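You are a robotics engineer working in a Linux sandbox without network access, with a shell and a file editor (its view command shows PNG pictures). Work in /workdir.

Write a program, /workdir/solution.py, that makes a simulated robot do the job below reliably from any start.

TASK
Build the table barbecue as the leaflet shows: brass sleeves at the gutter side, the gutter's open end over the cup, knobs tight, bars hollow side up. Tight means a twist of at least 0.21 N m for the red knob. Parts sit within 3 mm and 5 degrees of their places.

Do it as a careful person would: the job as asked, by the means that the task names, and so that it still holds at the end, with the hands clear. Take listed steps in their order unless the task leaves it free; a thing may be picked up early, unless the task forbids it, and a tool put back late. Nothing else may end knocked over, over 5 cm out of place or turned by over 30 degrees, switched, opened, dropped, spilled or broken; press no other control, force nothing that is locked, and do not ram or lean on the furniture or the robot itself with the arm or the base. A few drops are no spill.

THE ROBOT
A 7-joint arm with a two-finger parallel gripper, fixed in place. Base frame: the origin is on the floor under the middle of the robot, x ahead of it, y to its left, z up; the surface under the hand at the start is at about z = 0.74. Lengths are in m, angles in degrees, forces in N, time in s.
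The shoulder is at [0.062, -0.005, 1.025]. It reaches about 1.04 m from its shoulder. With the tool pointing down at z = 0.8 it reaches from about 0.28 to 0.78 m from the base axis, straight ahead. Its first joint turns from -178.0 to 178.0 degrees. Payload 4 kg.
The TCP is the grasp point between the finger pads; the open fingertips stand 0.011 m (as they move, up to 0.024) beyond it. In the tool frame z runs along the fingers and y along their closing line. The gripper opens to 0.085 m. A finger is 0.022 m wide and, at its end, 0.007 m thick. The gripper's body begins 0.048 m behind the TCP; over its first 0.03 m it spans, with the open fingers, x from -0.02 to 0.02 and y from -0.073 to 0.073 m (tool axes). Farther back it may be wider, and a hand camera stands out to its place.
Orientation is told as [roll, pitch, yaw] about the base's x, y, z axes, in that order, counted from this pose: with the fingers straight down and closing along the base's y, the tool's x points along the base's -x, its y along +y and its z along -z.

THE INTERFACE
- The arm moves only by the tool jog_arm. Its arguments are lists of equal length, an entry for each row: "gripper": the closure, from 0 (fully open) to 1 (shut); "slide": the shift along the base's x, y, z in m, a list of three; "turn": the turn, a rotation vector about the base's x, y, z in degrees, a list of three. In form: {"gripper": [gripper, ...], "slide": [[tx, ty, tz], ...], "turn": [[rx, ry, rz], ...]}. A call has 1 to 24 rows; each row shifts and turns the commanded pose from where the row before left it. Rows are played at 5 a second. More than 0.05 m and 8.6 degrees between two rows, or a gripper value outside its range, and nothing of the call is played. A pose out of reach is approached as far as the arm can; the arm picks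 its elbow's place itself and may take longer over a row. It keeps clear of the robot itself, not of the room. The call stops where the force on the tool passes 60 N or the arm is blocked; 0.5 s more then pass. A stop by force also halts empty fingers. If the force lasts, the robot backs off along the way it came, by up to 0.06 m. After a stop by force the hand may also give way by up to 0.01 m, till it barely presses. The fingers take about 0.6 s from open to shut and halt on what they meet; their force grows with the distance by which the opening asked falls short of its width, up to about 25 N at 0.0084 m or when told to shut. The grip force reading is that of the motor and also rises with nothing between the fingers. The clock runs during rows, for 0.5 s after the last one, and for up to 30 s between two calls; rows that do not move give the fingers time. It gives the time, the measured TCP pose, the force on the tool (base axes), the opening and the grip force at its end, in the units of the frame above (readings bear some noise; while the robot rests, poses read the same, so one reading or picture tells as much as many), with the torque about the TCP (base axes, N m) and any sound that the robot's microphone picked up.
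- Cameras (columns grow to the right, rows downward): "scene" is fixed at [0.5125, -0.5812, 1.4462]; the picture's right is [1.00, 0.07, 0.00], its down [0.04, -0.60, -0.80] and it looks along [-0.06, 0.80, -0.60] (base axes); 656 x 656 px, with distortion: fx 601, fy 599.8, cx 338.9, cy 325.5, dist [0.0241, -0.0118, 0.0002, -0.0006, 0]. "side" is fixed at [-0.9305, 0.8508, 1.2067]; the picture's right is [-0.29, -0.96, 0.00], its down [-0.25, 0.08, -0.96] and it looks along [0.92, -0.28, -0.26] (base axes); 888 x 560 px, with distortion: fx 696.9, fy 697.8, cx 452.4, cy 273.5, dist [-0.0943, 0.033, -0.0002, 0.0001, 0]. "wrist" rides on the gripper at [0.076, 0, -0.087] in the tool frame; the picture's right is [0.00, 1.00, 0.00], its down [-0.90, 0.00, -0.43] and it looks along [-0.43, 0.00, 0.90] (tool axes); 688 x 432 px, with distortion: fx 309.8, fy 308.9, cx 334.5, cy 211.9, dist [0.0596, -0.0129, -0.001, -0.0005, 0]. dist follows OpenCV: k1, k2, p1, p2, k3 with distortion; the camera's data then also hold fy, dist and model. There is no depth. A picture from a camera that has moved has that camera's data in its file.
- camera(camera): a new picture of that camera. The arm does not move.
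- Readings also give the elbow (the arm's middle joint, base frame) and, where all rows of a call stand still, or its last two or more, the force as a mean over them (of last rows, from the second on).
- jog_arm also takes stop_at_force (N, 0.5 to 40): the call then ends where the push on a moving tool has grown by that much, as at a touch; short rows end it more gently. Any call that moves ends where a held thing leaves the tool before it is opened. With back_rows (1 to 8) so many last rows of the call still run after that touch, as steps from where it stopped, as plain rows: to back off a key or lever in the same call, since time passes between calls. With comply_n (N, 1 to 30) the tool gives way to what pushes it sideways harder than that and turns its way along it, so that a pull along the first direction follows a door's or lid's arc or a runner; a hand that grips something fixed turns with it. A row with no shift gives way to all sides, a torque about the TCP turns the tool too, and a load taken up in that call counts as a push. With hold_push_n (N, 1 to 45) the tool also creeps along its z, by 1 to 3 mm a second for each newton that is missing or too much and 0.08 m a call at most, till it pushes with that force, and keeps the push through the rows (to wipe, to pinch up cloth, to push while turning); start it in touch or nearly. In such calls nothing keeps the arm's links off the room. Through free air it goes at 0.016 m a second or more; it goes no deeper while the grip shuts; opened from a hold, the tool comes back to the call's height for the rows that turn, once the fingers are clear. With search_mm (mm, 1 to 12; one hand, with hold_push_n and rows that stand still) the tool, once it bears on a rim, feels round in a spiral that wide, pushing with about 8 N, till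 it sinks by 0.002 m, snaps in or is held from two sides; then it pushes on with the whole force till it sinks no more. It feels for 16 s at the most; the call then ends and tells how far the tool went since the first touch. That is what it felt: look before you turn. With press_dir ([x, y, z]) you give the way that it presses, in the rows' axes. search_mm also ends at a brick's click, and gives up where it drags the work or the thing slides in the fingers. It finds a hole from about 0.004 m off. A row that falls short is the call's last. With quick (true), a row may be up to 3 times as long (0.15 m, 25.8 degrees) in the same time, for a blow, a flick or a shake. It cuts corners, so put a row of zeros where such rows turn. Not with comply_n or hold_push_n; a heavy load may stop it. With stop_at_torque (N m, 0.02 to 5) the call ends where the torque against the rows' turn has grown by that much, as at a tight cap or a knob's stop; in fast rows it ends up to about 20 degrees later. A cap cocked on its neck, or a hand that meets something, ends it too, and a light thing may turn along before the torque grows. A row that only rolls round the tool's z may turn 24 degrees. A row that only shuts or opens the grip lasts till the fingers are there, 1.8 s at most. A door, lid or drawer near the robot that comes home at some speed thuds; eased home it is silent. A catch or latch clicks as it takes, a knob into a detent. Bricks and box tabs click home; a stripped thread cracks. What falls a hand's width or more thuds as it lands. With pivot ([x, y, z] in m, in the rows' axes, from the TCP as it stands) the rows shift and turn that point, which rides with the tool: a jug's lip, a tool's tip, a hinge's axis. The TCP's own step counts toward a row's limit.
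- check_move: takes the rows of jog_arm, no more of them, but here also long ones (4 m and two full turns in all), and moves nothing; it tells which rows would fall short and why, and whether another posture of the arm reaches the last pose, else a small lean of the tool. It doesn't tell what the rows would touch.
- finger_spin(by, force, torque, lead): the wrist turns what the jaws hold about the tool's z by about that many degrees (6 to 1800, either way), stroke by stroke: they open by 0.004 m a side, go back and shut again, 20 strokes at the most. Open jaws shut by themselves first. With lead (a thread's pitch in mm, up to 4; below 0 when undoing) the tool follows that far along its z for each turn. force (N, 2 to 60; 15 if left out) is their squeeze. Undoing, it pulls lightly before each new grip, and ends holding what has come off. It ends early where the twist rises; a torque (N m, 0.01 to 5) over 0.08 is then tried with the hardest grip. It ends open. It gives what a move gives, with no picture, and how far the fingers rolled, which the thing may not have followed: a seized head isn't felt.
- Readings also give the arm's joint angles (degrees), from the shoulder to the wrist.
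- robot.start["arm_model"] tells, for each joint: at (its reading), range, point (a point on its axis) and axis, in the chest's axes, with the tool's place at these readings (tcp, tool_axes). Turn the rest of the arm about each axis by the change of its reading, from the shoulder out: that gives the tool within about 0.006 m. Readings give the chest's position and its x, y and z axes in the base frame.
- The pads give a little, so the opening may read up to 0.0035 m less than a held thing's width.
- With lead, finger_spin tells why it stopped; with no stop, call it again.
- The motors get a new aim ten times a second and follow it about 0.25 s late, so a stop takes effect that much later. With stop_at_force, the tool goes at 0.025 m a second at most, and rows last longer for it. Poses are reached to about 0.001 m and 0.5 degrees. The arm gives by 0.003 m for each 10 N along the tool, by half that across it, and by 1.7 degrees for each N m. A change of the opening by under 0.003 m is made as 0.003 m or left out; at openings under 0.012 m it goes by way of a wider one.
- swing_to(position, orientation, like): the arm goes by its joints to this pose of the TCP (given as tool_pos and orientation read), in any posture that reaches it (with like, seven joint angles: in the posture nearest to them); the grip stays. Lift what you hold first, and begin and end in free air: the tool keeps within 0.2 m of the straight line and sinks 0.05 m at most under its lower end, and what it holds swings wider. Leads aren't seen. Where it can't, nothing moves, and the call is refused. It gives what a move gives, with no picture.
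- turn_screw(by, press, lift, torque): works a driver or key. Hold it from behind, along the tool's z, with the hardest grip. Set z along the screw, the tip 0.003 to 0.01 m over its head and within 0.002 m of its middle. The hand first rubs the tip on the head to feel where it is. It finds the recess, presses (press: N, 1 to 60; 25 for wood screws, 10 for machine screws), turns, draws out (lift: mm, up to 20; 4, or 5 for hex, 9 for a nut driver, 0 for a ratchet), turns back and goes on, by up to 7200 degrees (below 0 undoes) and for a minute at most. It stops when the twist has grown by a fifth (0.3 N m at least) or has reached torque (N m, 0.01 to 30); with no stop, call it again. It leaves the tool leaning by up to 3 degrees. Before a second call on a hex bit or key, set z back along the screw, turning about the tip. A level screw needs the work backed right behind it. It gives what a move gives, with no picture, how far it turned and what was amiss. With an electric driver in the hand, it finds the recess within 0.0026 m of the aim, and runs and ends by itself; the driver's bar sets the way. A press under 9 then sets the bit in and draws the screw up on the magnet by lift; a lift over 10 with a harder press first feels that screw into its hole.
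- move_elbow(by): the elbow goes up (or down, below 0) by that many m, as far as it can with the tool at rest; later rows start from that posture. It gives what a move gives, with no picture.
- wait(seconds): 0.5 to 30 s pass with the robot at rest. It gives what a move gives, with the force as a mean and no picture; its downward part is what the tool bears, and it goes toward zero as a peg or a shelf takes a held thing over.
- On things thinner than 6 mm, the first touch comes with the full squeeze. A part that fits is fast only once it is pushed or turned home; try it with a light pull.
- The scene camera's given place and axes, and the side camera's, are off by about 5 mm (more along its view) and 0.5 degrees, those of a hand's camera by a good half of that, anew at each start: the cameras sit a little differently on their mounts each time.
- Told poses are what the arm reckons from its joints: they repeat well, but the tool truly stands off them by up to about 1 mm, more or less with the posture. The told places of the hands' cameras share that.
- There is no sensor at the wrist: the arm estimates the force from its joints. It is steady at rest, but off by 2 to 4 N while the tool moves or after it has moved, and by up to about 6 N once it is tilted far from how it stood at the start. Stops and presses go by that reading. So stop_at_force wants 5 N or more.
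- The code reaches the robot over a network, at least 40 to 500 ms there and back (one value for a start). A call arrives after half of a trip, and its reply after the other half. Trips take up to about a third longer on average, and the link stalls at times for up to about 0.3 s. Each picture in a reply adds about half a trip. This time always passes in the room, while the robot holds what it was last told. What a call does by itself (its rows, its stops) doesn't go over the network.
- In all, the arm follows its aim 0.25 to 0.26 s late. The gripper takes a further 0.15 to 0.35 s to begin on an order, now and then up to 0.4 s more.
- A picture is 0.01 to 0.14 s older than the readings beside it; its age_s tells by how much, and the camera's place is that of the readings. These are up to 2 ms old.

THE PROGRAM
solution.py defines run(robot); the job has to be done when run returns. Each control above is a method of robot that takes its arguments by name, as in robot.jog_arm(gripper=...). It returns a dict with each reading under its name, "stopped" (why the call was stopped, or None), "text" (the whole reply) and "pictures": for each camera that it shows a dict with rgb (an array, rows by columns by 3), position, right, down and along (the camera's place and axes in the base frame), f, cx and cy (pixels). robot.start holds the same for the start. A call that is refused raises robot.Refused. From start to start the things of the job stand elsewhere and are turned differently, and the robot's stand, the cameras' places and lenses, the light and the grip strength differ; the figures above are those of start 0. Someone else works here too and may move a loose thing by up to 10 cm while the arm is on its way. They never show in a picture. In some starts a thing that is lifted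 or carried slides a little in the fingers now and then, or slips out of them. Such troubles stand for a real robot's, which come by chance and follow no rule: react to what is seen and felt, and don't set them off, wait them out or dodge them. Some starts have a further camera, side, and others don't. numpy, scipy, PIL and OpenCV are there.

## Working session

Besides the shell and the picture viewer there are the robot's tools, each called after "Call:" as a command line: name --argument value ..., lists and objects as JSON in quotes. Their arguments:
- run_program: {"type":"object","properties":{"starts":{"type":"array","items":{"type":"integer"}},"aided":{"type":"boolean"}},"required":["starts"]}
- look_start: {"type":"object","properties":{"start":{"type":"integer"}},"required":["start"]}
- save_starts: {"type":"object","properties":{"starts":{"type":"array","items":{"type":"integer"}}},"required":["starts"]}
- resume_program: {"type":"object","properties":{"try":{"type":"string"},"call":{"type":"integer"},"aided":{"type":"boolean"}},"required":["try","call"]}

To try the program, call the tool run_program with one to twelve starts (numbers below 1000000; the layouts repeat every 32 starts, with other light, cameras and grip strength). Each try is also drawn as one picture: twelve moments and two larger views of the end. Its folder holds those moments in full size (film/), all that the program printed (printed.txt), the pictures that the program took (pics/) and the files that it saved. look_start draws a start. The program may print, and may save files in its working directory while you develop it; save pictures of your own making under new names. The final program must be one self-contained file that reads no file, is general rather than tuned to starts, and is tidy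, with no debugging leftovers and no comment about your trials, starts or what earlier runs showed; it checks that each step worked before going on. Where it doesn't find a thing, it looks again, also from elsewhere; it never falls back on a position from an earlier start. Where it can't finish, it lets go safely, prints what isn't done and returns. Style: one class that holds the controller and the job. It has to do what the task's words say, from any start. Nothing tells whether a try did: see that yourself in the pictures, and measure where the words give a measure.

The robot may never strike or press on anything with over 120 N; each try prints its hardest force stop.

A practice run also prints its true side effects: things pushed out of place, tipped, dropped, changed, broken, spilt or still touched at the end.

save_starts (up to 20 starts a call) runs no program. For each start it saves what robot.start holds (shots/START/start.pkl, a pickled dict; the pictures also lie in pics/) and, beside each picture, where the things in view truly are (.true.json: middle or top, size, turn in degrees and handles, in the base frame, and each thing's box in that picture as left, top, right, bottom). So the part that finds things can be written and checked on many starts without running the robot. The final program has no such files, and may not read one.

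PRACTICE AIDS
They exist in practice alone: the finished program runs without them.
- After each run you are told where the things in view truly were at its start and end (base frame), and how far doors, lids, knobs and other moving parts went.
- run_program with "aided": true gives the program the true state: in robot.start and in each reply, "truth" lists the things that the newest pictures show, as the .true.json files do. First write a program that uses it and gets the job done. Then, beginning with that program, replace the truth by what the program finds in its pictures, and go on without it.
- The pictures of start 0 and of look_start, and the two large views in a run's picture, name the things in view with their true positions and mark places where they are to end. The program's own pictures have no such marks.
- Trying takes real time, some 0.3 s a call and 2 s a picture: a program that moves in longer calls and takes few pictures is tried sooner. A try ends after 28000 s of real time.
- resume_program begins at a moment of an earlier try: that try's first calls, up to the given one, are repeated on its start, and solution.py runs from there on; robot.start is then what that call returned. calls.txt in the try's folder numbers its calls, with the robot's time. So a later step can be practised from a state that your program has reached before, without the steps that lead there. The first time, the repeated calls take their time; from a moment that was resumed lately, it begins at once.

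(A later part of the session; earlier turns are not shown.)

Call:
run_program --starts '[35,41,61,63,70,44,62,34]' --aided true

```text
start 35: the program ran to its end; ended at 2344 s after 1295 calls; force stops 0; side effects: none; picture: runs/019_start35/film.png
truly, at the start (base frame, m): firebrick middle [0.664, 0.191, 0.751], turned 43.0 degrees; firebrick middle [0.733, 0.121, 0.751], turned 43.0 degrees; fat cup middle [0.843, 0.285, 0.757], turned 83.0 degrees; fat gutter middle [0.479, 0.315, 0.75], turned -48.0 degrees; notched rail middle [0.788, 0.091, 0.748], turned 45.0 degrees; short brass sleeve middle [0.307, 0.389, 0.751], turned 162.0 degrees; short brass sleeve middle [0.382, 0.272, 0.751], turned 153.0 degrees; notched rail middle [0.957, 0.149, 0.748], turned 47.0 degrees; long black sleeve middle [0.405, 0.318, 0.756], turned -24.0 degrees; long black sleeve middle [0.528, 0.156, 0.756], turned -59.0 degrees; grill bar middle [0.319, 0.493, 0.751], turned -45.0 degrees; grill bar middle [0.3, 0.538, 0.751], turned -47.0 degrees; grill bar middle [0.26, 0.568, 0.751], turned -45.0 degrees; grill bar middle [0.228, 0.603, 0.751], turned -46.0 degrees; grill bar middle [0.182, 0.634, 0.751], turned -39.0 degrees; grill bar middle [0.121, 0.691, 0.751], turned -57.0 degrees
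truly, at the end (base frame, m): firebrick middle [0.629, 0.487, 0.775], turned -45.0 degrees; firebrick middle [0.572, 0.431, 0.775], turned -45.0 degrees; fat cup middle [0.609, 0.281, 0.766], turned 113.0 degrees; fat gutter middle [0.52, 0.377, 0.8], turned -45.0 degrees; notched rail middle [0.658, 0.516, 0.83], turned -45.0 degrees; short brass sleeve middle [0.448, 0.499, 0.801], turned 162.0 degrees; short brass sleeve middle [0.639, 0.307, 0.801], turned 140.0 degrees; notched rail middle [0.543, 0.404, 0.82], turned -45.0 degrees; long black sleeve middle [0.563, 0.612, 0.806], turned -23.0 degrees; long black sleeve middle [0.752, 0.42, 0.806], turned -40.0 degrees; grill bar middle [0.643, 0.417, 0.83], turned -46.0 degrees; grill bar middle [0.671, 0.388, 0.83], turned -46.0 degrees; grill bar middle [0.586, 0.474, 0.83], turned -46.0 degrees; grill bar middle [0.614, 0.445, 0.83], turned -46.0 degrees; grill bar middle [0.53, 0.531, 0.83], turned -46.0 degrees; grill bar middle [0.558, 0.502, 0.83], turned -46.0 degrees

start 41: the program ran to its end; ended at 1968 s after 1088 calls; force stops 0; side effects: none; picture: runs/019_start41/film.png
truly, at the start (base frame, m): firebrick middle [0.408, -0.34, 0.751], turned -4.0 degrees; firebrick middle [0.42, -0.461, 0.751], turned 4.0 degrees; fat cup middle [0.651, -0.425, 0.757], turned 104.0 degrees; fat gutter middle [0.398, -0.126, 0.75], turned -95.0 degrees; notched rail middle [0.457, -0.634, 0.748], turned -158.0 degrees; short brass sleeve middle [0.297, 0.047, 0.751], turned 26.0 degrees; short brass sleeve middle [0.335, -0.023, 0.751], turned -80.0 degrees; notched rail middle [0.501, -0.531, 0.748], turned 4.0 degrees; long black sleeve middle [0.294, -0.092, 0.756], turned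 -100.0 degrees; long black sleeve middle [0.324, -0.274, 0.756], turned 160.0 degrees; grill bar middle [0.458, 0.121, 0.751], turned -88.0 degrees; grill bar middle [0.438, 0.165, 0.751], turned -91.0 degrees; grill bar middle [0.455, 0.219, 0.751], turned -89.0 degrees; grill bar middle [0.427, 0.263, 0.751], turned -90.0 degrees; grill bar middle [0.464, 0.33, 0.751], turned -89.0 degrees; grill bar middle [0.524, 0.394, 0.751], turned 101.0 degrees
truly, at the end (base frame, m): firebrick middle [0.64, -0.101, 0.775], turned -90.0 degrees; firebrick middle [0.559, -0.101, 0.775], turned -90.0 degrees; fat cup middle [0.48, -0.232, 0.766], turned 149.0 degrees; fat gutter middle [0.484, -0.099, 0.8], turned -90.0 degrees; notched rail middle [0.519, -0.1, 0.82], turned 90.0 degrees; short brass sleeve middle [0.519, -0.236, 0.801], turned -157.0 degrees; short brass sleeve middle [0.52, 0.036, 0.801], turned 69.0 degrees; notched rail middle [0.68, -0.1, 0.83], turned -90.0 degrees; long black sleeve middle [0.679, -0.236, 0.806], turned 169.0 degrees; long black sleeve middle [0.68, 0.034, 0.806], turned -157.0 degrees; grill bar middle [0.601, -0.2, 0.831], turned -90.0 degrees; grill bar middle [0.6, -0.16, 0.83], turned -90.0 degrees; grill bar middle [0.6, -0.08, 0.831], turned -90.0 degrees; grill bar middle [0.6, -0.12, 0.83], turned -90.0 degrees; grill bar middle [0.6, -0.04, 0.83], turned -90.0 degrees; grill bar middle [0.601, 0.0, 0.831], turned 90.0 degrees

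start 61: the program ran to its end; ended at 1634 s after 922 calls; force stops 0; side effects: grill knob01 on the floor; picture: runs/019_start61/film.png
truly, at the start (base frame, m): firebrick middle [0.474, 0.208, 0.751], turned 46.0 degrees; firebrick middle [0.521, 0.142, 0.751], turned 45.0 degrees; fat cup middle [0.678, 0.244, 0.757], turned -149.0 degrees; fat gutter middle [0.274, 0.376, 0.75], turned 135.0 degrees; notched rail middle [0.723, 0.2, 0.748], turned -139.0 degrees; short brass sleeve middle [0.15, 0.432, 0.751], turned -27.0 degrees; short brass sleeve middle [0.223, 0.354, 0.751], turned -13.0 degrees; notched rail middle [0.767, 0.082, 0.748], turned 37.0 degrees; long black sleeve middle [0.255, 0.254, 0.756], turned -151.0 degrees; long black sleeve middle [0.348, 0.184, 0.756], turned -67.0 degrees; grill bar middle [0.14, 0.527, 0.751], turned -45.0 degrees; grill bar middle [0.122, 0.568, 0.751], turned -46.0 degrees; grill bar middle [0.073, 0.588, 0.751], turned -42.0 degrees; grill bar middle [0.085, 0.677, 0.751], turned -43.0 degrees; grill bar middle [0.006, 0.668, 0.751], turned -42.0 degrees; grill bar middle [-0.062, 0.721, 0.751], turned -24.0 degrees
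truly, at the end (base frame, m): firebrick middle [0.397, 0.473, 0.775], turned 134.0 degrees; firebrick middle [0.454, 0.528, 0.775], turned 134.0 degrees; fat cup middle [0.429, 0.321, 0.766], turned -106.0 degrees; fat gutter middle [0.342, 0.417, 0.8], turned -47.0 degrees; notched rail middle [0.484, 0.555, 0.83], turned -46.0 degrees; short brass sleeve middle [0.273, 0.542, 0.801], turned -30.0 degrees; short brass sleeve middle [0.461, 0.346, 0.801], turned -41.0 degrees; notched rail middle [0.368, 0.444, 0.82], turned 134.0 degrees; long black sleeve middle [0.576, 0.457, 0.806], turned 110.0 degrees; long black sleeve middle [0.391, 0.652, 0.806], turned -98.0 degrees; grill bar middle [0.14, 0.527, 0.751], turned -45.0 degrees; grill bar middle [0.122, 0.568, 0.751], turned -46.0 degrees; grill bar middle [0.073, 0.588, 0.751], turned -42.0 degrees; grill bar middle [0.085, 0.677, 0.751], turned -43.0 degrees; grill bar middle [0.006, 0.668, 0.751], turned -42.0 degrees; grill bar middle [-0.062, 0.721, 0.751], turned -24.0 degrees
Not done: step 14, the knob is not in its place.
Not done: step 15, the bar is not in its place.
Not done: step 16, the bar is not in its place.
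Not done: step 17, the bar is not in its place.
Not done: step 18, the bar is not in its place.
Not done: step 19, the bar is not in its place.
Not done: step 20, the bar is not in its place.

start 63: the program ran to its end; ended at 2444 s after 1339 calls; force stops 0; side effects: none; picture: runs/019_start63/film.png
truly, at the start (base frame, m): firebrick middle [0.622, 0.203, 0.751], turned 45.0 degrees; firebrick middle [0.704, 0.157, 0.751], turned 45.0 degrees; fat cup middle [0.722, 0.313, 0.757], turned -59.0 degrees; fat gutter middle [0.466, 0.334, 0.75], turned -48.0 degrees; notched rail middle [0.785, 0.125, 0.748], turned 41.0 degrees; short brass sleeve middle [0.293, 0.387, 0.751], turned -38.0 degrees; short brass sleeve middle [0.325, 0.341, 0.751], turned -152.0 degrees; notched rail middle [0.869, 0.051, 0.748], turned -123.0 degrees; long black sleeve middle [0.388, 0.346, 0.756], turned 45.0 degrees; long black sleeve middle [0.522, 0.2, 0.756], turned 7.0 degrees; grill bar middle [0.299, 0.533, 0.751], turned -44.0 degrees; grill bar middle [0.264, 0.568, 0.751], turned -46.0 degrees; grill bar middle [0.282, 0.645, 0.751], turned -45.0 degrees; grill bar middle [0.193, 0.639, 0.751], turned -46.0 degrees; grill bar middle [0.182, 0.698, 0.751], turned -45.0 degrees; grill bar middle [0.164, 0.809, 0.751], turned -56.0 degrees
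truly, at the end (base frame, m): firebrick middle [0.592, 0.521, 0.775], turned -45.0 degrees; firebrick middle [0.536, 0.466, 0.775], turned -45.0 degrees; fat cup middle [0.571, 0.316, 0.766], turned -29.0 degrees; fat gutter middle [0.483, 0.412, 0.8], turned -45.0 degrees; notched rail middle [0.621, 0.549, 0.83], turned -45.0 degrees; short brass sleeve middle [0.412, 0.533, 0.801], turned -32.0 degrees; short brass sleeve middle [0.602, 0.34, 0.801], turned -172.0 degrees; notched rail middle [0.507, 0.437, 0.82], turned 135.0 degrees; long black sleeve middle [0.527, 0.646, 0.806], turned 44.0 degrees; long black sleeve middle [0.716, 0.453, 0.806], turned 21.0 degrees; grill bar middle [0.494, 0.564, 0.83], turned -45.0 degrees; grill bar middle [0.579, 0.48, 0.831], turned -45.0 degrees; grill bar middle [0.606, 0.45, 0.83], turned -45.0 degrees; grill bar middle [0.522, 0.536, 0.831], turned -45.0 degrees; grill bar middle [0.551, 0.508, 0.831], turned -45.0 degrees; grill bar middle [0.635, 0.422, 0.831], turned -45.0 degrees

start 70: the program ran to its end; ended at 1294 s after 715 calls; force stops 0; side effects: none; picture: runs/019_start70/film.png
truly, at the start (base frame, m): firebrick middle [0.447, 0.185, 0.751], turned 41.0 degrees; firebrick middle [0.671, -0.022, 0.751], turned 49.0 degrees; fat cup middle [0.55, 0.173, 0.757], turned 64.0 degrees; fat gutter middle [0.282, 0.299, 0.75], turned 135.0 degrees; notched rail middle [0.603, 0.101, 0.748], turned 45.0 degrees; short brass sleeve middle [0.1, 0.389, 0.751], turned -76.0 degrees; short brass sleeve middle [0.156, 0.359, 0.751], turned 141.0 degrees; notched rail middle [0.696, 0.1, 0.748], turned 47.0 degrees; long black sleeve middle [0.257, 0.251, 0.756], turned -49.0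 degrees; long black sleeve middle [0.335, 0.164, 0.756], turned -64.0 degrees; grill bar middle [0.135, 0.511, 0.751], turned -47.0 degrees; grill bar middle [0.087, 0.532, 0.751], turned -46.0 degrees; grill bar middle [0.03, 0.552, 0.751], turned -47.0 degrees; grill bar middle [0.05, 0.649, 0.751], turned -50.0 degrees; grill bar middle [-0.056, 0.664, 0.751], turned 148.0 degrees; grill bar middle [-0.088, 0.746, 0.751], turned -50.0 degrees
truly, at the end (base frame, m): firebrick middle [0.361, 0.432, 0.775], turned 135.0 degrees; firebrick middle [0.417, 0.49, 0.775], turned 135.0 degrees; fat cup middle [0.397, 0.282, 0.766], turned 109.0 degrees; fat gutter middle [0.306, 0.378, 0.8], turned -45.0 degrees; notched rail middle [0.446, 0.517, 0.83], turned 135.0 degrees; short brass sleeve middle [0.237, 0.499, 0.801], turned -84.0 degrees; short brass sleeve middle [0.427, 0.308, 0.801], turned 82.0 degrees; notched rail middle [0.333, 0.403, 0.82], turned 135.0 degrees; long black sleeve middle [0.35, 0.611, 0.806], turned -125.0 degrees; long black sleeve middle [0.541, 0.421, 0.806], turned -139.0 degrees; grill bar middle [0.135, 0.511, 0.751], turned -47.0 degrees; grill bar middle [0.087, 0.532, 0.751], turned -46.0 degrees; grill bar middle [0.03, 0.552, 0.751], turned -47.0 degrees; grill bar middle [0.05, 0.649, 0.751], turned -50.0 degrees; grill bar middle [-0.056, 0.664, 0.751], turned 148.0 degrees; grill bar middle [-0.088, 0.746, 0.751], turned -50.0 degrees
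Not done: step 12, the knob is not in its place.
Not done: step 13, the knob is not in its place.
Not done: step 14, the knob is not in its place.
Not done: step 15, the bar is not in its place.
Not done: step 16, the bar is not in its place.
Not done: step 17, the bar is not in its place.
Not done: step 18, the bar is not in its place.
Not done: step 19, the bar is not in its place.
Not done: step 20, the bar is not in its place.
Not done: step 11, the knob could not be proved tight.

start 44: the program ran to its end; ended at 2018 s after 1140 calls; force stops 0; side effects: none; picture: runs/019_start44/film.png
truly, at the start (base frame, m): firebrick middle [0.585, 0.114, 0.751], turned 45.0 degrees; firebrick middle [0.672, 0.08, 0.751], turned 52.0 degrees; fat cup middle [0.852, 0.225, 0.757], turned -178.0 degrees; fat gutter middle [0.405, 0.247, 0.75], turned -41.0 degrees; notched rail middle [0.76, 0.0, 0.748], turned 41.0 degrees; short brass sleeve middle [0.23, 0.329, 0.751], turned -54.0 degrees; short brass sleeve middle [0.285, 0.291, 0.751], turned -86.0 degrees; notched rail middle [0.807, -0.089, 0.748], turned 52.0 degrees; long black sleeve middle [0.363, 0.153, 0.756], turned 172.0 degrees; long black sleeve middle [0.461, 0.055, 0.756], turned -125.0 degrees; grill bar middle [0.261, 0.423, 0.751], turned -44.0 degrees; grill bar middle [0.227, 0.451, 0.751], turned -45.0 degrees; grill bar middle [0.211, 0.517, 0.751], turned -46.0 degrees; grill bar middle [0.185, 0.568, 0.751], turned -45.0 degrees; grill bar middle [0.122, 0.568, 0.751], turned -44.0 degrees; grill bar middle [0.102, 0.642, 0.751], turned -32.0 degrees
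truly, at the end (base frame, m): firebrick middle [0.559, 0.418, 0.775], turned -45.0 degrees; firebrick middle [0.502, 0.36, 0.775], turned -45.0 degrees; fat cup middle [0.538, 0.211, 0.766], turned -134.0 degrees; fat gutter middle [0.448, 0.306, 0.8], turned -45.0 degrees; notched rail middle [0.588, 0.445, 0.83], turned -45.0 degrees; short brass sleeve middle [0.569, 0.236, 0.801], turned -143.0 degrees; short brass sleeve middle [0.378, 0.427, 0.801], turned -99.0 degrees; notched rail middle [0.473, 0.332, 0.82], turned -45.0 degrees; long black sleeve middle [0.682, 0.349, 0.806], turned -113.0 degrees; long black sleeve middle [0.492, 0.541, 0.806], turned -96.0 degrees; grill bar middle [0.572, 0.345, 0.83], turned -45.0 degrees; grill bar middle [0.601, 0.318, 0.83], turned -45.0 degrees; grill bar middle [0.487, 0.43, 0.83], turned -45.0 degrees; grill bar middle [0.515, 0.401, 0.83], turned -45.0 degrees; grill bar middle [0.544, 0.374, 0.83], turned -45.0 degrees; grill bar middle [0.458, 0.457, 0.83], turned -45.0 degrees
Not done: step 11, the knob could not be proved tight.
Not done: step 14, the knob could not be proved tight.

start 62: the program ran to its end; ended at 2027 s after 1077 calls; force stops 0; side effects: none; picture: runs/019_start62/film.png
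truly, at the start (base frame, m): firebrick middle [0.742, -0.054, 0.751], turned -139.0 degrees; firebrick middle [0.562, 0.084, 0.751], turned 63.0 degrees; fat cup middle [0.689, 0.218, 0.757], turned 127.0 degrees; fat gutter middle [0.379, 0.214, 0.75], turned -47.0 degrees; notched rail middle [0.665, 0.044, 0.748], turned 41.0 degrees; short brass sleeve middle [0.218, 0.389, 0.751], turned -43.0 degrees; short brass sleeve middle [0.343, 0.176, 0.751], turned -34.0 degrees; notched rail middle [0.763, 0.059, 0.748], turned 46.0 degrees; long black sleeve middle [0.3, 0.148, 0.756], turned -28.0 degrees; long black sleeve middle [0.398, 0.055, 0.756], turned 59.0 degrees; grill bar middle [0.193, 0.426, 0.751], turned -44.0 degrees; grill bar middle [0.181, 0.482, 0.751], turned -45.0 degrees; grill bar middle [0.124, 0.503, 0.751], turned -48.0 degrees; grill bar middle [0.096, 0.548, 0.751], turned -46.0 degrees; grill bar middle [0.052, 0.568, 0.751], turned -44.0 degrees; grill bar middle [0.054, 0.69, 0.751], turned 152.0 degrees
truly, at the end (base frame, m): firebrick middle [0.489, 0.417, 0.775], turned 135.0 degrees; firebrick middle [0.431, 0.359, 0.775], turned -45.0 degrees; fat cup middle [0.467, 0.211, 0.766], turned 171.0 degrees; fat gutter middle [0.379, 0.306, 0.8], turned -45.0 degrees; notched rail middle [0.517, 0.445, 0.83], turned -45.0 degrees; short brass sleeve middle [0.307, 0.428, 0.801], turned -98.0 degrees; short brass sleeve middle [0.498, 0.236, 0.801], turned -126.0 degrees; notched rail middle [0.402, 0.331, 0.82], turned -45.0 degrees; long black sleeve middle [0.611, 0.35, 0.806], turned -147.0 degrees; long black sleeve middle [0.421, 0.541, 0.806], turned 38.0 degrees; grill bar middle [0.445, 0.403, 0.83], turned -45.0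 degrees; grill bar middle [0.472, 0.373, 0.83], turned -45.0 degrees; grill bar middle [0.416, 0.43, 0.83], turned -45.0 degrees; grill bar middle [0.502, 0.347, 0.831], turned -45.0 degrees; grill bar middle [0.53, 0.318, 0.83], turned -45.0 degrees; grill bar middle [0.388, 0.459, 0.83], turned 135.0 degrees

start 34: the program ran to its end; ended at 2304 s after 1269 calls; force stops 0; side effects: none; picture: runs/019_start34/film.png
truly, at the start (base frame, m): firebrick middle [0.53, 0.213, 0.751], turned 46.0 degrees; firebrick middle [0.617, 0.166, 0.751], turned 46.0 degrees; fat cup middle [0.794, 0.337, 0.757], turned 167.0 degrees; fat gutter middle [0.354, 0.371, 0.75], turned -39.0 degrees; notched rail middle [0.739, 0.157, 0.748], turned 44.0 degrees; short brass sleeve middle [0.186, 0.479, 0.751], turned 5.0 degrees; short brass sleeve middle [0.247, 0.339, 0.751], turned -63.0 degrees; notched rail middle [0.791, 0.061, 0.748], turned 57.0 degrees; long black sleeve middle [0.351, 0.286, 0.756], turned -29.0 degrees; long black sleeve middle [0.463, 0.236, 0.756], turned -73.0 degrees; grill bar middle [0.307, 0.602, 0.751], turned -48.0 degrees; grill bar middle [0.203, 0.581, 0.751], turned -41.0 degrees; grill bar middle [0.158, 0.603, 0.751], turned -44.0 degrees; grill bar middle [0.122, 0.639, 0.751], turned -46.0 degrees; grill bar middle [0.111, 0.714, 0.751], turned -55.0 degrees; grill bar middle [0.016, 0.764, 0.751], turned 116.0 degrees
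truly, at the end (base frame, m): firebrick middle [0.466, 0.466, 0.775], turned 135.0 degrees; firebrick middle [0.524, 0.523, 0.775], turned 135.0 degrees; fat cup middle [0.502, 0.316, 0.766], turned -164.0 degrees; fat gutter middle [0.412, 0.414, 0.8], turned -45.0 degrees; notched rail middle [0.551, 0.551, 0.83], turned 135.0 degrees; short brass sleeve middle [0.343, 0.535, 0.801], turned -10.0 degrees; short brass sleeve middle [0.532, 0.343, 0.801], turned -94.0 degrees; notched rail middle [0.438, 0.437, 0.82], turned 135.0 degrees; long black sleeve middle [0.646, 0.455, 0.806], turned -24.0 degrees; long black sleeve middle [0.456, 0.647, 0.806], turned -44.0 degrees; grill bar middle [0.537, 0.452, 0.831], turned -45.0 degrees; grill bar middle [0.481, 0.508, 0.83], turned -45.0 degrees; grill bar middle [0.452, 0.537, 0.83], turned -45.0 degrees; grill bar middle [0.425, 0.566, 0.83], turned -45.0 degrees; grill bar middle [0.509, 0.48, 0.83], turned -45.0 degrees; grill bar middle [0.565, 0.423, 0.83], turned 135.0 degrees
```

```bash
cd /workdir; python dev/grade.py 019_start{35,41,61,63,70,44,62,34}; python dev/cond.py 019_start61 019_start70 | cut -c1-420 | grep -v -E "^[0-9]+ (brick|brass|black|rail|bar) .*P\.[0-9]+\([^<]*$"
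```

```text
019_start35 16 base off -0.6 -0.7 gutter(2.2,0.6,0.0|0)
019_start41 16 base off -1.2 -0.5 bar(-0.4,1.9,0.7|4)
019_start61 16 base off 0.6 0.5 bar(-116.8,-187.7,-79.3|0) bar(-158.9,-172.5,-79.3|0) bar(-207.2,-194.2,-79.3|0) bar(-263.4,-124.2,-79.3|0) bar(-311.3,-187.6,-79.3|0) bar(-396.6,-200.3,-79.3|0) brick(-0.6,1.6,-0.3|0) gutter(2.0,-1.2,0.0|0)
019_start63 16 base off 1.2 -2.7 bar(-0.3,1.5,0.7|4)
019_start70 16 base off -0.1 1.1 bar(-115.1,-144.0,-79.3|0) bar(-163.8,-163.3,-79.3|0) bar(-218.2,-189.7,-79.3|0) bar(-273.0,-107.2,-79.3|0) bar(-358.2,-172.0,-79.3|0) bar(-439.0,-137.0,-79.3|0) brick(-1.6,0.7,-0.3|0)
019_start44 16 base off -0.3 1.7 bar(0.3,-2.9,-0.3|4) bar(0.2,-1.9,-0.3|4)
019_start62 16 base off 0.6 1.7 bar(-0.1,-2.0,-0.3|4) gutter(1.8,0.9,0.0|0)
019_start34 16 base off -1.0 -0.8 
== 019_start61

42 brick p20 r0: rc.70 rc.67 <travel stopped in row 5: the held thing left the tool; the commande [ 17.  24.  -7. 1> FAILED 43.200 stopped in row 5: the held thing left the tool <truth [[248, -171, 11, 0]]> <askew ['0.91/660', '0.91/660', '0.75/670']> rescan {}
190 cup p10 r0: rc.79 rc.80 rc.81 h.84 h.85 set0.1 P.90(0.2,0.7,0.2|-0.3,-0.0,-0.0)
227 gutter p20 r0: rc.82 rc.03 FAILED 34.400 None held at None <truth [[-42, -135, 10, 0]]> <follow 0.785 [0.2 -0.4 -0.0 | -0.00 -0.00 0.01]> <askew ['0.43/1560', '0.43/1568', '0.32/1595']> rescan {}
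246 gutter p15 r0: rc.86 rc.84 down-2.4 h.62(-0.1,-0.7,-9.0|-0.02) h.58 set-1.3
292 gutter p15 r0: rc.79 rc.82 h.80 B(-1.3,0.3,-0.0|0.05) h.81 B(-1.2,1.1,-0.9|0.03) set4.0 h.76 born set3.8 h.79 B(-0.6,1.0,-1.0|0.05) h.78 B(-1.2,0.7,-0.6|0.02) set3.8 h.77(-0.0,-0.0,0.3|2.69) born set4.2 h.77 B(-1.5,0.4,-0.6|0.06) h.77 B(-1.4,0.0,-0.0|0.02) set6.3 h.74(0.3,0.1,-0.6|4.22) born set5.9 FAILED 25.900 None held at [0.6 -116.4 64.1 | 0.24 -0.60 0.1 h.81 h.79 set0.1 <truth []> <follow 0.731 [-2.0 3.4 -0.
387 gutter p15 r0: rc.82 rc.82 h.81 B(0.8,0.3,-1.8|0.02) h.76 B(0.7,0.1,-1.9|0.00) set0.7 P.84(0.2,-0.3,0.2|0.0,-1.2,-0.2) e20
661 knob p20 r0: rc.81 rc.70 rc.68 h.69 h.69 set-0.7 first7.0 P.79(0.0,0.3,-0.2|0.1,0.1,-0.0) k0.7/4.6 t0.49 k1.3/4.0 tight True P.77(0.3,-0.5,-0.2|-0.1,0.1,-0.0)
935 knob p10 r0: rc.71 rc.72 rc.65 h.55 h.58 set-0.6 first6.9 P.66(-0.5,-0.1,-0.0|-0.1,-0.1,0.0) k0.6/20.9 t0.44 k0.9/20.2 tight True P.75(0.7,-1.0,-0.2|-0.1,0.1,-0.0)
1189 knob p10 r0: rc.79 rc.71 rc.75 h.61 h.63 set-0.5 first6.8 P.71(-0.2,-0.6,0.1|0.1,0.0,-0.0) k0.9/16.1 t0.46 k0.8/15.5 tight True P.73(0.7,-0.1,-0.1|0.3,0.3,0.0)
1432 knob p10 r0: rc.63 rc.73 rc.45 <travel stopped in row 8: the held thing left the tool; the commande [ 17.  34. -37. 1> FAILED 15.700 stopped in row 8: the held thing left the tool <truth []> <askew ['0.04/300', '0.04/297', '0.05/302']> rescan {'knob': 1} rescan {'knob': 1} rescan {'knob': 1} NO PLAN knob rescan {'knob': 1} rescan {'knob': 1} NO PLAN knob rescan {'knob': 1} rescan {'knob': 1} NO PLAN knob
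== 019_start70

37 brick p20 r0: rc.67 rc.02 FAILED 63.200 None held at None <truth [[251, -211, 11, 0]]> <askew ['0.59/663', '0.59/663', '0.59/663']> rescan {}
163 cup p10 r0: rc.85 rc.79 rc.75 h.88 h.89 set-0.3 P.91(-0.2,0.9,0.0|-0.3,-0.0,-0.0)
198 gutter p20 r0: rc.77 rc.75 h.71 B(-0.1,-0.4,-2.2|0.03) h.71 set-0.7 P.81(0.0,-0.8,0.4|0.4,0.8,0.1) e18
472 knob p10 r0: rc.77 rc.67 rc.56 <travel stopped in row 5: the held thing left the tool; the commande [ 54.  28. -25. 1> FAILED 16.400 stopped in row 5: the held thing left the tool <truth []> <askew ['0.24/348', '0.18/366', '0.24/271']> rescan {'knob': 1} rescan {'knob': 1} rescan {}
558 knob p10 r0: rc.73 rc.80 rc.64 h.58 h.63 set1.0 first6.2 P.65(-0.6,-1.1,0.1|0.5,0.1,0.0) k0.8/27.3 t0.14 k0.4/25.8 t0.60 k0.8/17.7 t0.19 k0.6/17.2 t0.13 k1.0/16.8 tight False P.64(0.5,0.2,0.1|0.0,0.2,-0.0)
855 knob p10 r0: rc.33 FAILED 85.200 None held at None <truth []> <askew ['0.39/271', '0.30/299', '0.23/301']> rescan {'knob': 1} rescan {'knob': 1} rescan {}
928 knob p10 r0: rc.37 FAILED 85.200 None held at None <truth []> <askew ['0.34/300', '0.30/332', '0.29/301']> rescan {'knob': 1} rescan {}
980 knob p10 r0: rc.37 FAILED 85.200 None held at None <truth []> <askew ['0.30/300', '0.31/300', '0.26/298']> rescan {'knob': 1} rescan {'knob': 1} rescan {}
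1061 knob p10 r0: rc.36 FAILED 85.200 None held at None <truth []> <askew ['0.34/306', '0.30/301', '0.27/297']> rescan {'knob': 1} rescan {'knob': 1} rescan {}
1140 knob p10 r0: rc.36 FAILED 85.200 None held at None <truth []> <askew ['0.34/300', '0.30/357', '0.32/303']> rescan {}
1165 knob p10 r0: rc.34 FAILED 85.200 None held at None <truth []> <askew ['0.29/301', '0.35/275', '0.31/302']> rescan {}
1187 knob p10 r0: rc.33 FAILED 85.200 None held at None <truth []> <askew ['0.32/375', '0.33/300', '0.33/296']> rescan {'knob': 1} rescan {'knob': 1} rescan {}
1263 knob p10 r0: rc.34 FAILED 85.200 None held at None <truth []> <askew ['0.38/274', '0.28/312', '0.29/300']> rescan {}
```

```bash
cd /workdir && python dev/cond.py 019_start{35,41,63,44,62,34} | cut -c1-400 | grep -E "==|FAILED|knob|\([-0-9.]+,[-0-9.]+,-?[0-9.]+\|-?[0-9.]+\) (h|set|B)|misfit|born" | grep -v -E "^[0-9]+ (brick|brass|black|rail|bar|cup|gutter) [^<]*:( rc\.[0-9]+)+ h\.[0-9]+ (B\S+ )?h\.[0-9]+ (B\S+ )?set\S+ P\S+( e[0-9]+)?$"
```

```text
== 019_start35
490 knob p30 r0: rc.85 rc.87 rc.72 h.63 h.69 set-0.4 first6.9 P.89(-0.2,0.5,-0.3|0.1,-0.0,0.0) k-2.0/3.9 t0.30 k-1.3/3.8 t0.50 k-2.2/22.4 t0.54 k-1.3/19.7 tight True P.87(-0.3,-0.4,-0.1|-0.2,-0.1,0.0)
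845 knob p35 r0: rc.72 rc.85 rc.68 h.68 h.70 set-1.0 first6.6 P.86(-1.0,1.9,0.2|-0.7,-0.2,0.0) <follow 0.742 [-0.4 0.8 0.0 | -0.00 0.00 -0.00]> P.76(-0.1,-0.3,1.0|-0.4,-0.1,0.0) k2.8/10.6 t0.47 k3.5/9.3 k2.9/5.7 t0.36 k0.5/5.0 t0.63 k3.8/0.2 k3.1/25.6 k-0.7/21.0 t0.74 k2.7/22.1 tight True P.74(-0.3,-0.2,0.1|-0.3,0.1,0.0)
1498 knob p10 r0: rc.77 rc.71 rc.68 h.49 B(1.1,0.7,-1.7|0.01) h.48 set-0.6 first6.2 P.80(-0.6,-0.3,0.0|0.2,0.0,0.0) k1.2/2.4 t0.36 k0.9/1.3 t0.58 k0.7/9.5 t0.42 k1.0/8.8 tight True B(0.5,-1.7,0.2|-0.06) P.66(0.5,0.7,-0.2|0.1,0.2,-0.0)
1792 knob p10 r0: rc.76 rc.76 rc.64 h.53 h.52 set-1.1 first6.3 P.65(-0.8,-0.2,-0.1|-0.1,-0.1,0.0) k1.0/27.6 t0.32 k1.2/26.5 t0.48 k1.2/6.0 t0.66 k1.3/5.7 tight True P.66(0.0,-0.6,0.3|0.3,0.2,0.0)
== 019_start41
249 brass  p15 r0: rc.97 rc.89 rc.74 h.78 B(-1.2,-1.7,-0.0|0.08) h.80 B(-1.4,-1.7,-0.3|0.07) set-0.5 B(-1.3,-2.0,-0.0|0.03) P.87(-0.0,0.1,0.3|-0.4,0.0,-0.0)
293 brass  p20 r0: rc.87(1.9,-1.9) rc.87 rc.65 h.81 B(-0.7,0.6,1.6|0.15) h.82 B(-0.4,1.0,1.6|0.16) set-0.1 B(-0.9,2.0,0.3|0.11) P.88(0.7,-0.7,0.2|-0.1,0.0,0.0)
333 black  p10 r0: rc.96 rc.91 rc.84 h.63 B(-2.6,-1.6,-0.5|0.07) h.67 B(-2.4,-1.7,-0.5|0.07) set0.2 B(-2.6,-1.5,-0.4|0.07) P.58(0.6,0.2,0.1|-0.0,0.2,-0.0)
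377 black  p25 r0: rc.97(1.8,2.9) rc.93 rc.84 h.71 B(-2.1,1.7,-0.1|0.01) h.72 B(-0.9,1.9,-0.1|0.04) set-0.5 B(-2.3,1.8,-1.0|0.01) P.71(0.2,0.2,0.0|0.2,0.0,-0.0)
421 rail p10 r0: rc.91 rc.82 h.84 B(-2.4,1.8,1.0|-0.00) h.86 B(-2.1,1.7,1.0|0.00) set14.1 h.90(-0.5,-0.3,-0.2|5.26) born set14.3 set14.4 born set14.3 h.89 B(-2.4,1.5,0.4|0.01) h.88 B(-2.4,1.8,1.0|0.03) set0.2 B(-2.3,1.1,-0.3|0.01) P.89(-0.7,0.5,0.4|0.1,-0.1,0.1) e69
563 knob p10 r0: rc.74 rc.73 rc.68 h.56 B(-2.5,-1.4,0.4|-0.02) h.53 B(-2.2,-1.5,0.1|0.00) set-0.9 first6.5 P.77(-2.7,-0.4,0.3|0.2,-0.1,0.0) <follow 0.759 [-2.6 -0.9 -0.0 | -0.00 0.00 0.15]> P.70(0.2,-0.4,1.5|-0.2,0.0,0.0) k1.3/14.9 t0.17 k1.7/13.8 t0.28 k1.4/25.7 t0.79 k1.4/25.3 tight True P.70(0.7,-0.3,-0.2|0.1,0.1,0.0)
861 knob p10 r0: rc.83 rc.79 rc.67 h.66 B(1.4,0.1,-2.1|-0.04) h.61 B(1.5,0.1,-2.0|-0.04) set2.8 h.61 born set-0.6 first6.9 B(0.4,2.1,-1.0|-0.04) P.76(-1.1,0.8,0.4|-0.2,-0.1,0.0) k1.5/8.7 t0.35 k1.6/7.7 t0.37 k1.1/19.5 t0.71 k1.3/19.2 tight True B(0.5,2.6,0.1|-0.01) P.69(0.9,-0.4,0.2|0.1,0.2,-0.0)
1148 knob p10 r0: rc.93 rc.75 rc.61 h.46 B(1.8,-0.4,-0.8|-0.07) h.55 B(1.9,0.1,-0.7|-0.04) set-0.8 first6.9 B(1.8,-1.0,0.1|-0.02) P.75(-0.6,0.8,-0.1|0.3,-0.1,-0.0) k1.4/10.9 t0.33 k1.4/9.3 t0.70 k1.3/5.5 tight True B(2.1,-0.8,-0.1|-0.02) P.60(0.6,0.9,-0.4|0.1,0.3,-0.0)
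1417 knob p10 r0: rc.68(3.9,-2.3) rc.73 rc.60 h.60 B(1.9,0.7,1.1|0.04) h.59 B(-0.7,0.7,1.4|0.02) set3.0 h.60 born set2.9 felt set-0.7 first7.0 B(-0.4,2.6,-0.8|-0.05) P.64(1.4,0.0,-0.1|-0.0,0.0,-0.0) k1.1/5.5 t0.39 k1.3/4.5 tight True B(-0.0,1.7,0.0|0.01) P.67(2.7,0.2,0.2|0.2,0.3,-0.0) <follow 0.653 [2.3 2.1 0.0 | 0.00 -0.00 -0.14]> P.60(-0.1,0.1,1.5|0.4,0.1,0.0)
1691 bar p20 r0: rc.96 rc.88 h.89 B(-1.6,-1.7,-0.6|0.02) h.91 B(-0.0,-1.7,-0.6|0.04) set0.4 B(-1.8,-1.6,-0.7|0.01) P.94(1.3,-0.2,1.2|0.3,0.0,0.1) e11
1736 bar p20 r0: rc.94 rc.96 h.90 B(-1.7,-1.3,-0.2|0.00) h.90 B(-1.9,-1.5,-0.6|-0.02) set0.2 B(-1.9,-1.4,-0.1|0.01) P.93(0.2,-0.2,0.6|0.2,-0.4,0.1) e10
1864 bar p20 r0: rc.93(-3.7,0.3) rc.95 h.88 B(-1.8,0.0,0.1|-0.01) h.89 set0.5 B(-1.9,-0.4,-0.1|0.01) P.92(1.2,-0.3,0.3|0.4,0.0,0.1) e13
== 019_start63
38 brick p15 r6: rc.63 rc.65 h.97 h.91(-0.1,-1.0,0.7|-0.66) set1.2 P.97(0.2,-1.4,-0.8|0.2,0.5,0.1) e25
94 brick p20 r0: rc.53 rc.67 h.92(-0.1,-0.9,-3.3|0.22) h.92 set-1.2 P.94(-0.6,1.1,0.4|0.4,-1.1,-0.1) e19
129 cup p10 r0: rc.87 rc.78 rc.76 h.78(-0.1,-0.8,0.2|-0.26) h.80 set0.1 P.87(-0.8,0.6,0.1|-0.3,-0.1,-0.0)
165 gutter p20 r0: rc.73 rc.82 h.76(0.3,-0.9,0.7|0.56) h.76 set-0.2 P.87(-0.1,1.4,-0.8|4.2,-0.1,-0.1) e20 <follow 0.686 [-0.6 0.8 0.0 | -0.00 0.00 -0.06]> P.87(0.4,1.0,-0.2|2.7,0.1,-0.1) e47
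205 brass  p10 r0: rc.86 rc.00 FAILED 29.500 None held at None <truth [[-60, -193, 11, 0]]> <askew ['0.12/293', '0.14/289', '0.15/282']> rescan {}
382 rail p10 r15: rc.83 rc.76 h.80(-0.2,-1.0,-0.9|-0.00) h.80 set0.6 P.73(0.1,-0.3,0.4|0.1,-0.0,0.1) e38
466 knob p30 r0: rc.76 rc.72 rc.64 h.69 h.69(0.2,-1.0,1.9|-0.02) set1.4 first9.2 P.88(0.3,0.1,-0.1|-0.0,0.1,-0.0) k1.4/29.7 t0.20 k3.5/29.2 k2.4/26.8 t0.46 k2.6/26.6 tight True P.84(0.2,-0.6,-0.2|0.0,0.0,-0.0)
883 knob p25 r0: rc.85 rc.72 rc.52 h.76(-1.9,-1.2,-0.3|6.41) h.71 B(-0.7,-0.8,-1.7|0.06) set2.2 h.71 born set2.0 felt set-2.4 first5.5 B(-0.1,-1.7,-0.1|0.01) P.86(0.5,-0.2,-0.1|-0.1,0.1,0.0) k3.2/24.8 k1.9/22.0 t0.48 k3.1/21.4 STOP k1.2/18.8 t0.10 k1.3/18.3 t0.49 k1.9/16.6 tight True P.90(1.2,-1.7,0.2|0.1,-0.1,-0.0) <follow 0.614 [0.7 -2.8 0.0 | 0.00 0.00 -0.37]> P.59(0.5,0.0,1.3|-0.2,0.0,0.0)
1407 knob p10 r0: rc.75 rc.80 rc.69 h.52 h.48 set-0.7 first7.0 P.69(-0.1,1.2,-0.4|-0.1,0.0,0.0) k2.0/0.2 t0.37 k2.9/23.0 t0.19 k2.8/28.8 t0.21 k0.4/22.6 t0.28 k2.1/28.3 t0.31 k0.6/20.9 t0.26 k3.2/14.9 k1.4/17.1 t0.36 k1.0/16.7 t0.53 k0.7/6.2 t0.69 k0.9/5.0 tight True P.69(0.9,0.7,-0.1|0.3,0.2,0.0)
1846 knob p10 r0: rc.73 rc.76 rc.69 h.56 h.51 set-0.5 first7.1 P.69(-0.5,-0.4,-0.2|0.1,-0.0,0.0) k0.4/25.6 t0.39 k0.4/24.5 tight True P.69(0.6,0.1,0.2|0.2,0.1,0.0)
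2100 bar p20 r0: rc.95 rc.95 h.88(-0.5,-1.0,0.9|-0.79) h.87 set1.3 P.96(1.8,-0.7,0.8|-0.3,0.1,0.0) e13 <follow 0.632 [-1.1 2.3 -0.0 | -0.00 0.00 0.08]> P.83(-0.5,-0.6,1.0|0.1,-0.2,-0.1) e24
2146 bar p20 r0: rc.94 rc.93 h.90(-0.2,-0.9,-2.0|-1.03) h.87 set1.6 P.94(0.8,-0.6,-0.1|0.1,0.3,-0.1) e13
2187 bar p20 r0: rc.92 rc.91 h.89(-0.5,-1.0,-0.1|-3.91) h.90 set0.9 P.91(1.2,-0.5,0.2|0.1,-0.2,-0.1) e15
2227 bar p20 r0: rc.95 rc.94 h.89(-0.2,-1.0,0.4|-0.81) B(1.1,-1.7,0.1|-0.03) h.89 B(1.3,-1.6,0.2|-0.04) set1.0 B(0.7,-1.6,0.5|-0.01) P.91(2.0,-0.4,-0.3|0.3,0.3,-0.1) e10 <follow 0.533 [0.4 -0.5 0.0 | -0.00 -0.00 -0.02]> P.86(0.5,-0.5,-0.0|0.1,-0.1,-0.1) e26
2275 bar p20 r0: rc.96 rc.91 <travel stopped in row 6: the held thing left the tool; the commande [ 63.  48. -16.  > FAILED 11.900 stopped in row 6: the held thing left the tool <truth [[-285, -83, 11, 0]]> <askew ['0.83/2455', '0.61/2756', '0.75/2450']> rescan {}
2310 bar p20 r0: rc.95 rc.92 h.87(-0.2,-0.8,0.7|-0.14) B(1.0,-1.7,0.5|-0.04) h.86 B(1.2,-1.8,0.8|-0.01) set0.6 B(1.1,-1.6,-0.3|-0.03) P.94(0.7,-0.2,0.3|-0.1,0.3,-0.1) e11
2362 bar p45 r0: rc.88 rc.83 h.88 B(1.2,-2.1,0.1|-0.01) h.89 B(1.3,-2.0,0.1|0.01) set0.8 P.92(0.0,-0.0,0.1|0.6,-0.2,0.0) e8 <travel fell short [  77.   72.  105.   67.   95.  -96. -175.]> <straightened [  77.   71.  105.   66.   96.  -96. -176.] [  46.   12.    2.   88.   -> <follow 0.477 [0.2 -0.9 0.0 | -0.00 -0.00 -0.05]> B(0.2,-0.9,0.0|-0.01) P.85(-0.2,-0.3,-0.7|0.9,0.3,-0.2) e25 B(0.2,-0.9,0.0
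== 019_start44
93 brick p20 r0: rc.51 FAILED 85.200 None held at None <truth []> <askew ['0.68/661', '0.53/667', '0.67/661']> rescan {}
470 knob p10 r0: rc.68 rc.64 rc.60 h.48 h.51 set-0.9 first6.8 P.68(-1.1,-1.2,-0.1|0.3,-0.0,0.0) k1.4/28.6 t0.06 k1.3/28.0 t0.17 k0.8/20.9 t-0.01 k1.0/19.9 t0.18 k0.7/13.5 t0.25 k0.8/13.0 tight False P.61(0.2,0.9,0.0|-0.1,-0.0,0.0)
792 knob p10 r0: rc.79 rc.69 rc.62 h.54 h.63 set-0.6 first7.1 P.68(-1.3,0.9,0.2|-0.0,-0.1,-0.0) k0.7/1.5 t0.21 k0.0/0.3 t0.29 k-0.3/27.7 t0.44 k0.1/18.1 t0.36 k0.1/18.1 tight True P.82(0.2,0.4,0.1|-0.0,-0.0,0.0)
1115 knob p10 r0: rc.75 rc.71 rc.58 h.49 h.50 set-1.8 first6.2 P.70(-0.5,0.1,-0.0|0.2,0.1,0.0) k0.5/4.0 t0.02 k0.9/3.1 t0.22 k1.4/27.1 t0.33 k1.1/23.8 t0.38 k0.8/16.5 t0.46 k1.0/14.9 tight True P.60(0.9,0.8,-0.1|-0.2,0.2,-0.0)
1436 knob p10 r0: rc.76 rc.71 rc.67 h.52 B(0.9,0.4,-0.9|0.05) h.53 set-1.6 first6.6 P.54(-0.7,0.0,0.1|-0.1,0.0,-0.0) k0.4/18.7 t0.14 k0.7/18.2 t0.31 k0.3/11.6 t0.11 k0.3/10.8 t0.35 k0.6/29.8 t0.22 k0.5/29.5 tight False B(0.9,0.8,-0.1|0.01) P.68(0.6,-0.9,0.3|0.1,0.1,0.0)
1955 bar p20 r0: rc.89 rc.96 h.84 h.86 B(0.3,0.3,-0.1|-0.01) set-0.4 B(-0.2,1.5,0.1|0.01) P.88(-0.6,-0.6,-0.5|-0.1,0.2,-0.3) e10 <follow 0.453 [0.1 -2.0 -0.0 | 0.00 -0.00 0.01]> B(0.0,0.0,-0.1|-0.02) P.76(1.9,-0.3,1.1|0.7,0.0,-0.2) e13 B(0.0,0.0,-0.1|-0.02) P.78(-0.4,-1.0,2.1|-1.0,-0.0,-0.2) e15 B(0.0,0.0,-0.1|-0.02) P.69(-0.6,-1.1,1.2|-0.6,-0.2,-0.4) e9 B(0.0,0.0,-0.1|-0.02) P.81(2.5,0.3,0.4|1.5,
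== 019_start62
103 brick p20 r0: rc.62 rc.00 FAILED 63.200 None held at None <truth [[291, -221, 11, 0]]> <askew ['0.48/667', '0.48/667', '0.48/667']> rescan {}
212 gutter p40 r0: rc.82 rc.76 h.82 B(0.9,0.5,-1.9|0.07) h.80 set-0.5 P.81(-0.4,1.0,2.2|1.3,-0.6,-0.1) e7 <follow 0.726 [0.2 -0.3 0.0 | 0.00 0.00 -0.01]> P.80(1.5,0.6,-0.1|0.2,0.0,-0.1) e53
512 knob p10 r0: rc.84 rc.69 rc.68 h.55 h.60 set0.0 first5.6 B(-1.2,-1.9,-2.6|0.03) P.64(-0.2,1.5,0.2|-0.1,-0.0,0.0) k0.7/17.1 t0.33 k0.9/16.0 t0.34 k0.9/15.4 t0.51 k1.2/14.3 tight True P.67(0.6,0.7,0.1|-0.2,-0.0,0.0)
815 knob p10 r0: rc.84 rc.73 rc.70 h.65 h.65 set-0.9 first6.6 P.73(-0.7,0.5,0.1|-0.2,-0.0,0.0) k1.5/21.7 t0.31 k1.1/21.2 t0.42 k1.2/13.7 t0.52 k1.3/13.0 tight True P.69(0.6,-0.4,0.2|0.3,0.2,0.0)
1124 knob p10 r0: rc.77 rc.78 rc.68 h.58 h.61 set-1.2 first6.2 P.68(-0.3,-0.9,0.0|0.1,0.1,0.0) k0.9/20.0 t0.41 k0.8/18.6 tight True P.67(1.1,-0.1,0.1|0.1,0.1,0.0)
1381 knob p10 r0: rc.76 rc.72 rc.59 h.60 B(0.7,0.9,-1.7|0.04) h.66 B(0.9,1.1,-1.8|0.06) set-0.8 first6.6 P.70(-0.5,0.5,-0.0|-0.1,0.0,-0.0) k1.2/8.6 t0.39 k1.0/8.0 tight True P.73(0.6,-0.9,0.3|0.2,0.2,-0.0)
1652 bar p20 r0: rc.96 rc.92 h.90 h.92 set0.3 P.94(2.1,-0.5,0.5|-0.3,0.3,-0.2) e8 <follow 0.678 [-0.6 -1.6 -0.0 | -0.00 0.00 -0.06]> P.81(2.6,-0.6,0.9|-0.1,0.1,-0.1) e30 <misfit 0.956> <truth []>
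1820 bar p20 r0: rc.95 rc.96 h.90 h.90 set0.3 P.93(2.5,-0.4,0.1|-0.3,-0.0,-0.1) e10 <follow 0.569 [0.5 0.0 -0.0 | -0.00 0.00 0.13]> P.85(2.8,0.1,1.1|-0.1,0.1,-0.1) e34 <misfit 1.011> <truth []>
1909 bar p20 r0: rc.94 rc.95 h.90 h.89 B(0.3,1.6,0.3|0.04) set0.1 B(-0.2,1.6,0.6|-0.00) P.93(0.9,-0.5,-0.3|0.2,-0.2,-0.1) e11
1953 bar p20 r0: rc.95 rc.92 h.88 B(0.5,1.7,0.1|0.03) h.89 B(0.2,1.7,0.1|0.02) set0.2 P.95(0.2,-0.4,-0.2|-0.1,0.0,-0.1) e16 <follow 0.571 [0.2 0.9 -0.0 | 0.00 0.00 0.08]> P.85(0.4,-0.7,0.9|-0.4,0.1,-0.2) e20 P.82(1.4,-0.4,0.6|-0.1,0.1,-0.1) e42 P.89(-0.2,-0.5,0.9|0.1,0.1,-0.1) e23 P.91(-0.3,-0.2,0.3|0.3,0.1,-0.1) e43 P.85(2.1,0.5,-0.5|-0.9,0.1,0.0) e14 P.85(1.2,0.1,0.3|0.9,0.1,-0.1) e25 P.82(1.9,0
== 019_start34
236 brass  p10 r0: rc.81 rc.83 FAILED 8.700 None held at [-63.3 -286.0 -0.0 | 0.20 -0.10 10 <truth [[-103, -207, 11, 0]]> <askew ['0.20/296', '0.15/317', '0.13/347']> rescan {}
489 knob p25 r0: rc.78 rc.74 rc.64 h.61 h.67 set-0.7 first7.1 P.86(0.1,1.2,-0.1|-0.1,0.1,0.0) k3.4/21.0 k0.2/16.2 t0.57 k0.2/16.0 tight True P.87(0.3,1.2,-0.2|0.3,0.2,0.0)
867 knob p20 r0: rc.70 rc.72 rc.64 h.68 h.65 set-0.9 first6.7 P.78(-0.6,0.9,0.0|0.1,0.0,0.0) k3.2/1.5 k3.5/27.1 STOP k3.5/25.3 k1.9/22.5 t0.43 k2.0/22.1 tight True P.83(0.1,0.3,0.1|-0.2,0.0,0.0)
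1374 knob p10 r0: rc.71 rc.67 rc.62 h.57 h.63 set1.4 first6.3 P.76(-0.7,-0.5,0.1|0.2,0.1,0.0) k0.9/12.1 t0.26 k1.7/10.8 t0.38 k0.9/4.7 t0.65 k1.1/0.3 t0.28 k0.9/29.3 t0.77 k1.3/25.0 t0.49 k1.3/22.6 tight True P.65(0.5,-0.1,0.0|0.1,0.1,-0.0)
1705 knob p10 r0: rc.72 rc.70 rc.62 h.57 h.56 set-0.3 first6.9 P.65(-0.6,-0.7,0.0|0.2,-0.1,0.0) k0.6/8.4 t0.24 k1.2/7.3 t0.24 k1.1/1.2 t0.52 k1.3/27.5 tight True P.71(0.2,-0.8,0.3|0.3,0.2,0.0)
2182 bar p30 r0: rc.95 rc.91 h.86(-1.9,-0.0,0.1|-0.92) h.88 set0.7 P.93(3.5,0.2,-0.6|0.4,0.2,-0.1) e6 <follow 0.592 [0.2 -0.8 -0.0 | -0.00 0.00 -0.09]> P.88(3.1,0.1,0.1|0.1,0.2,-0.0) e40 <misfit 1.032> <truth []>
```

```bash
cd /workdir && ls dev; grep -l finger_spin dev/* runs/*/solution.py src_v16/* 2>/dev/null; for d in runs/0{04,05,06,07,08,10,11,12,13,14,15}_*; do echo == $d; wc -c < $d/printed.txt; done; grep -n "finger_spin" dev/*.py | cut -c1-220
```

```text
a1.py
arm0.py
build.py
c1.py
c2.py
c3.py
c4.py
cond.py
g1.py
g2.py
g3.py
geo.py
grade.py
h1.py
h2.py
k1.py
k2.py
k3.py
k4.py
k5.py
k6.py
k7.py
k8.py
k9.py
leaf.py
mk.py
mont.py
p1.py
p2.py
pfit.py
reach.py
resume.py
t1.py
t2.py
t3.py
t4.py
t5.py
t6.py
tab.py
vis.py
x1.py
x2.py
x3.py
x4.py
x5.py
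x6.py
x7.py
x8.py
x9.py
dev/x4.py
runs/012_start1/solution.py
== runs/004_start0
6484
== runs/005_start0
4915
== runs/006_start0
944
== runs/007_start0
7925
== runs/008_start0
4083
== runs/010_start1
0
== runs/011_start1
0
== runs/012_start1
0
== runs/013_start1
0
== runs/014_start1
0
== runs/015_start1
0
dev/x4.py:16:        r=robot.finger_spin(by=360,force=20,torque=0.25,lead=1.5); b.note(r); st('spin'); b.log(r['text'][:900] if i==0 else r['text'][-400:])
```

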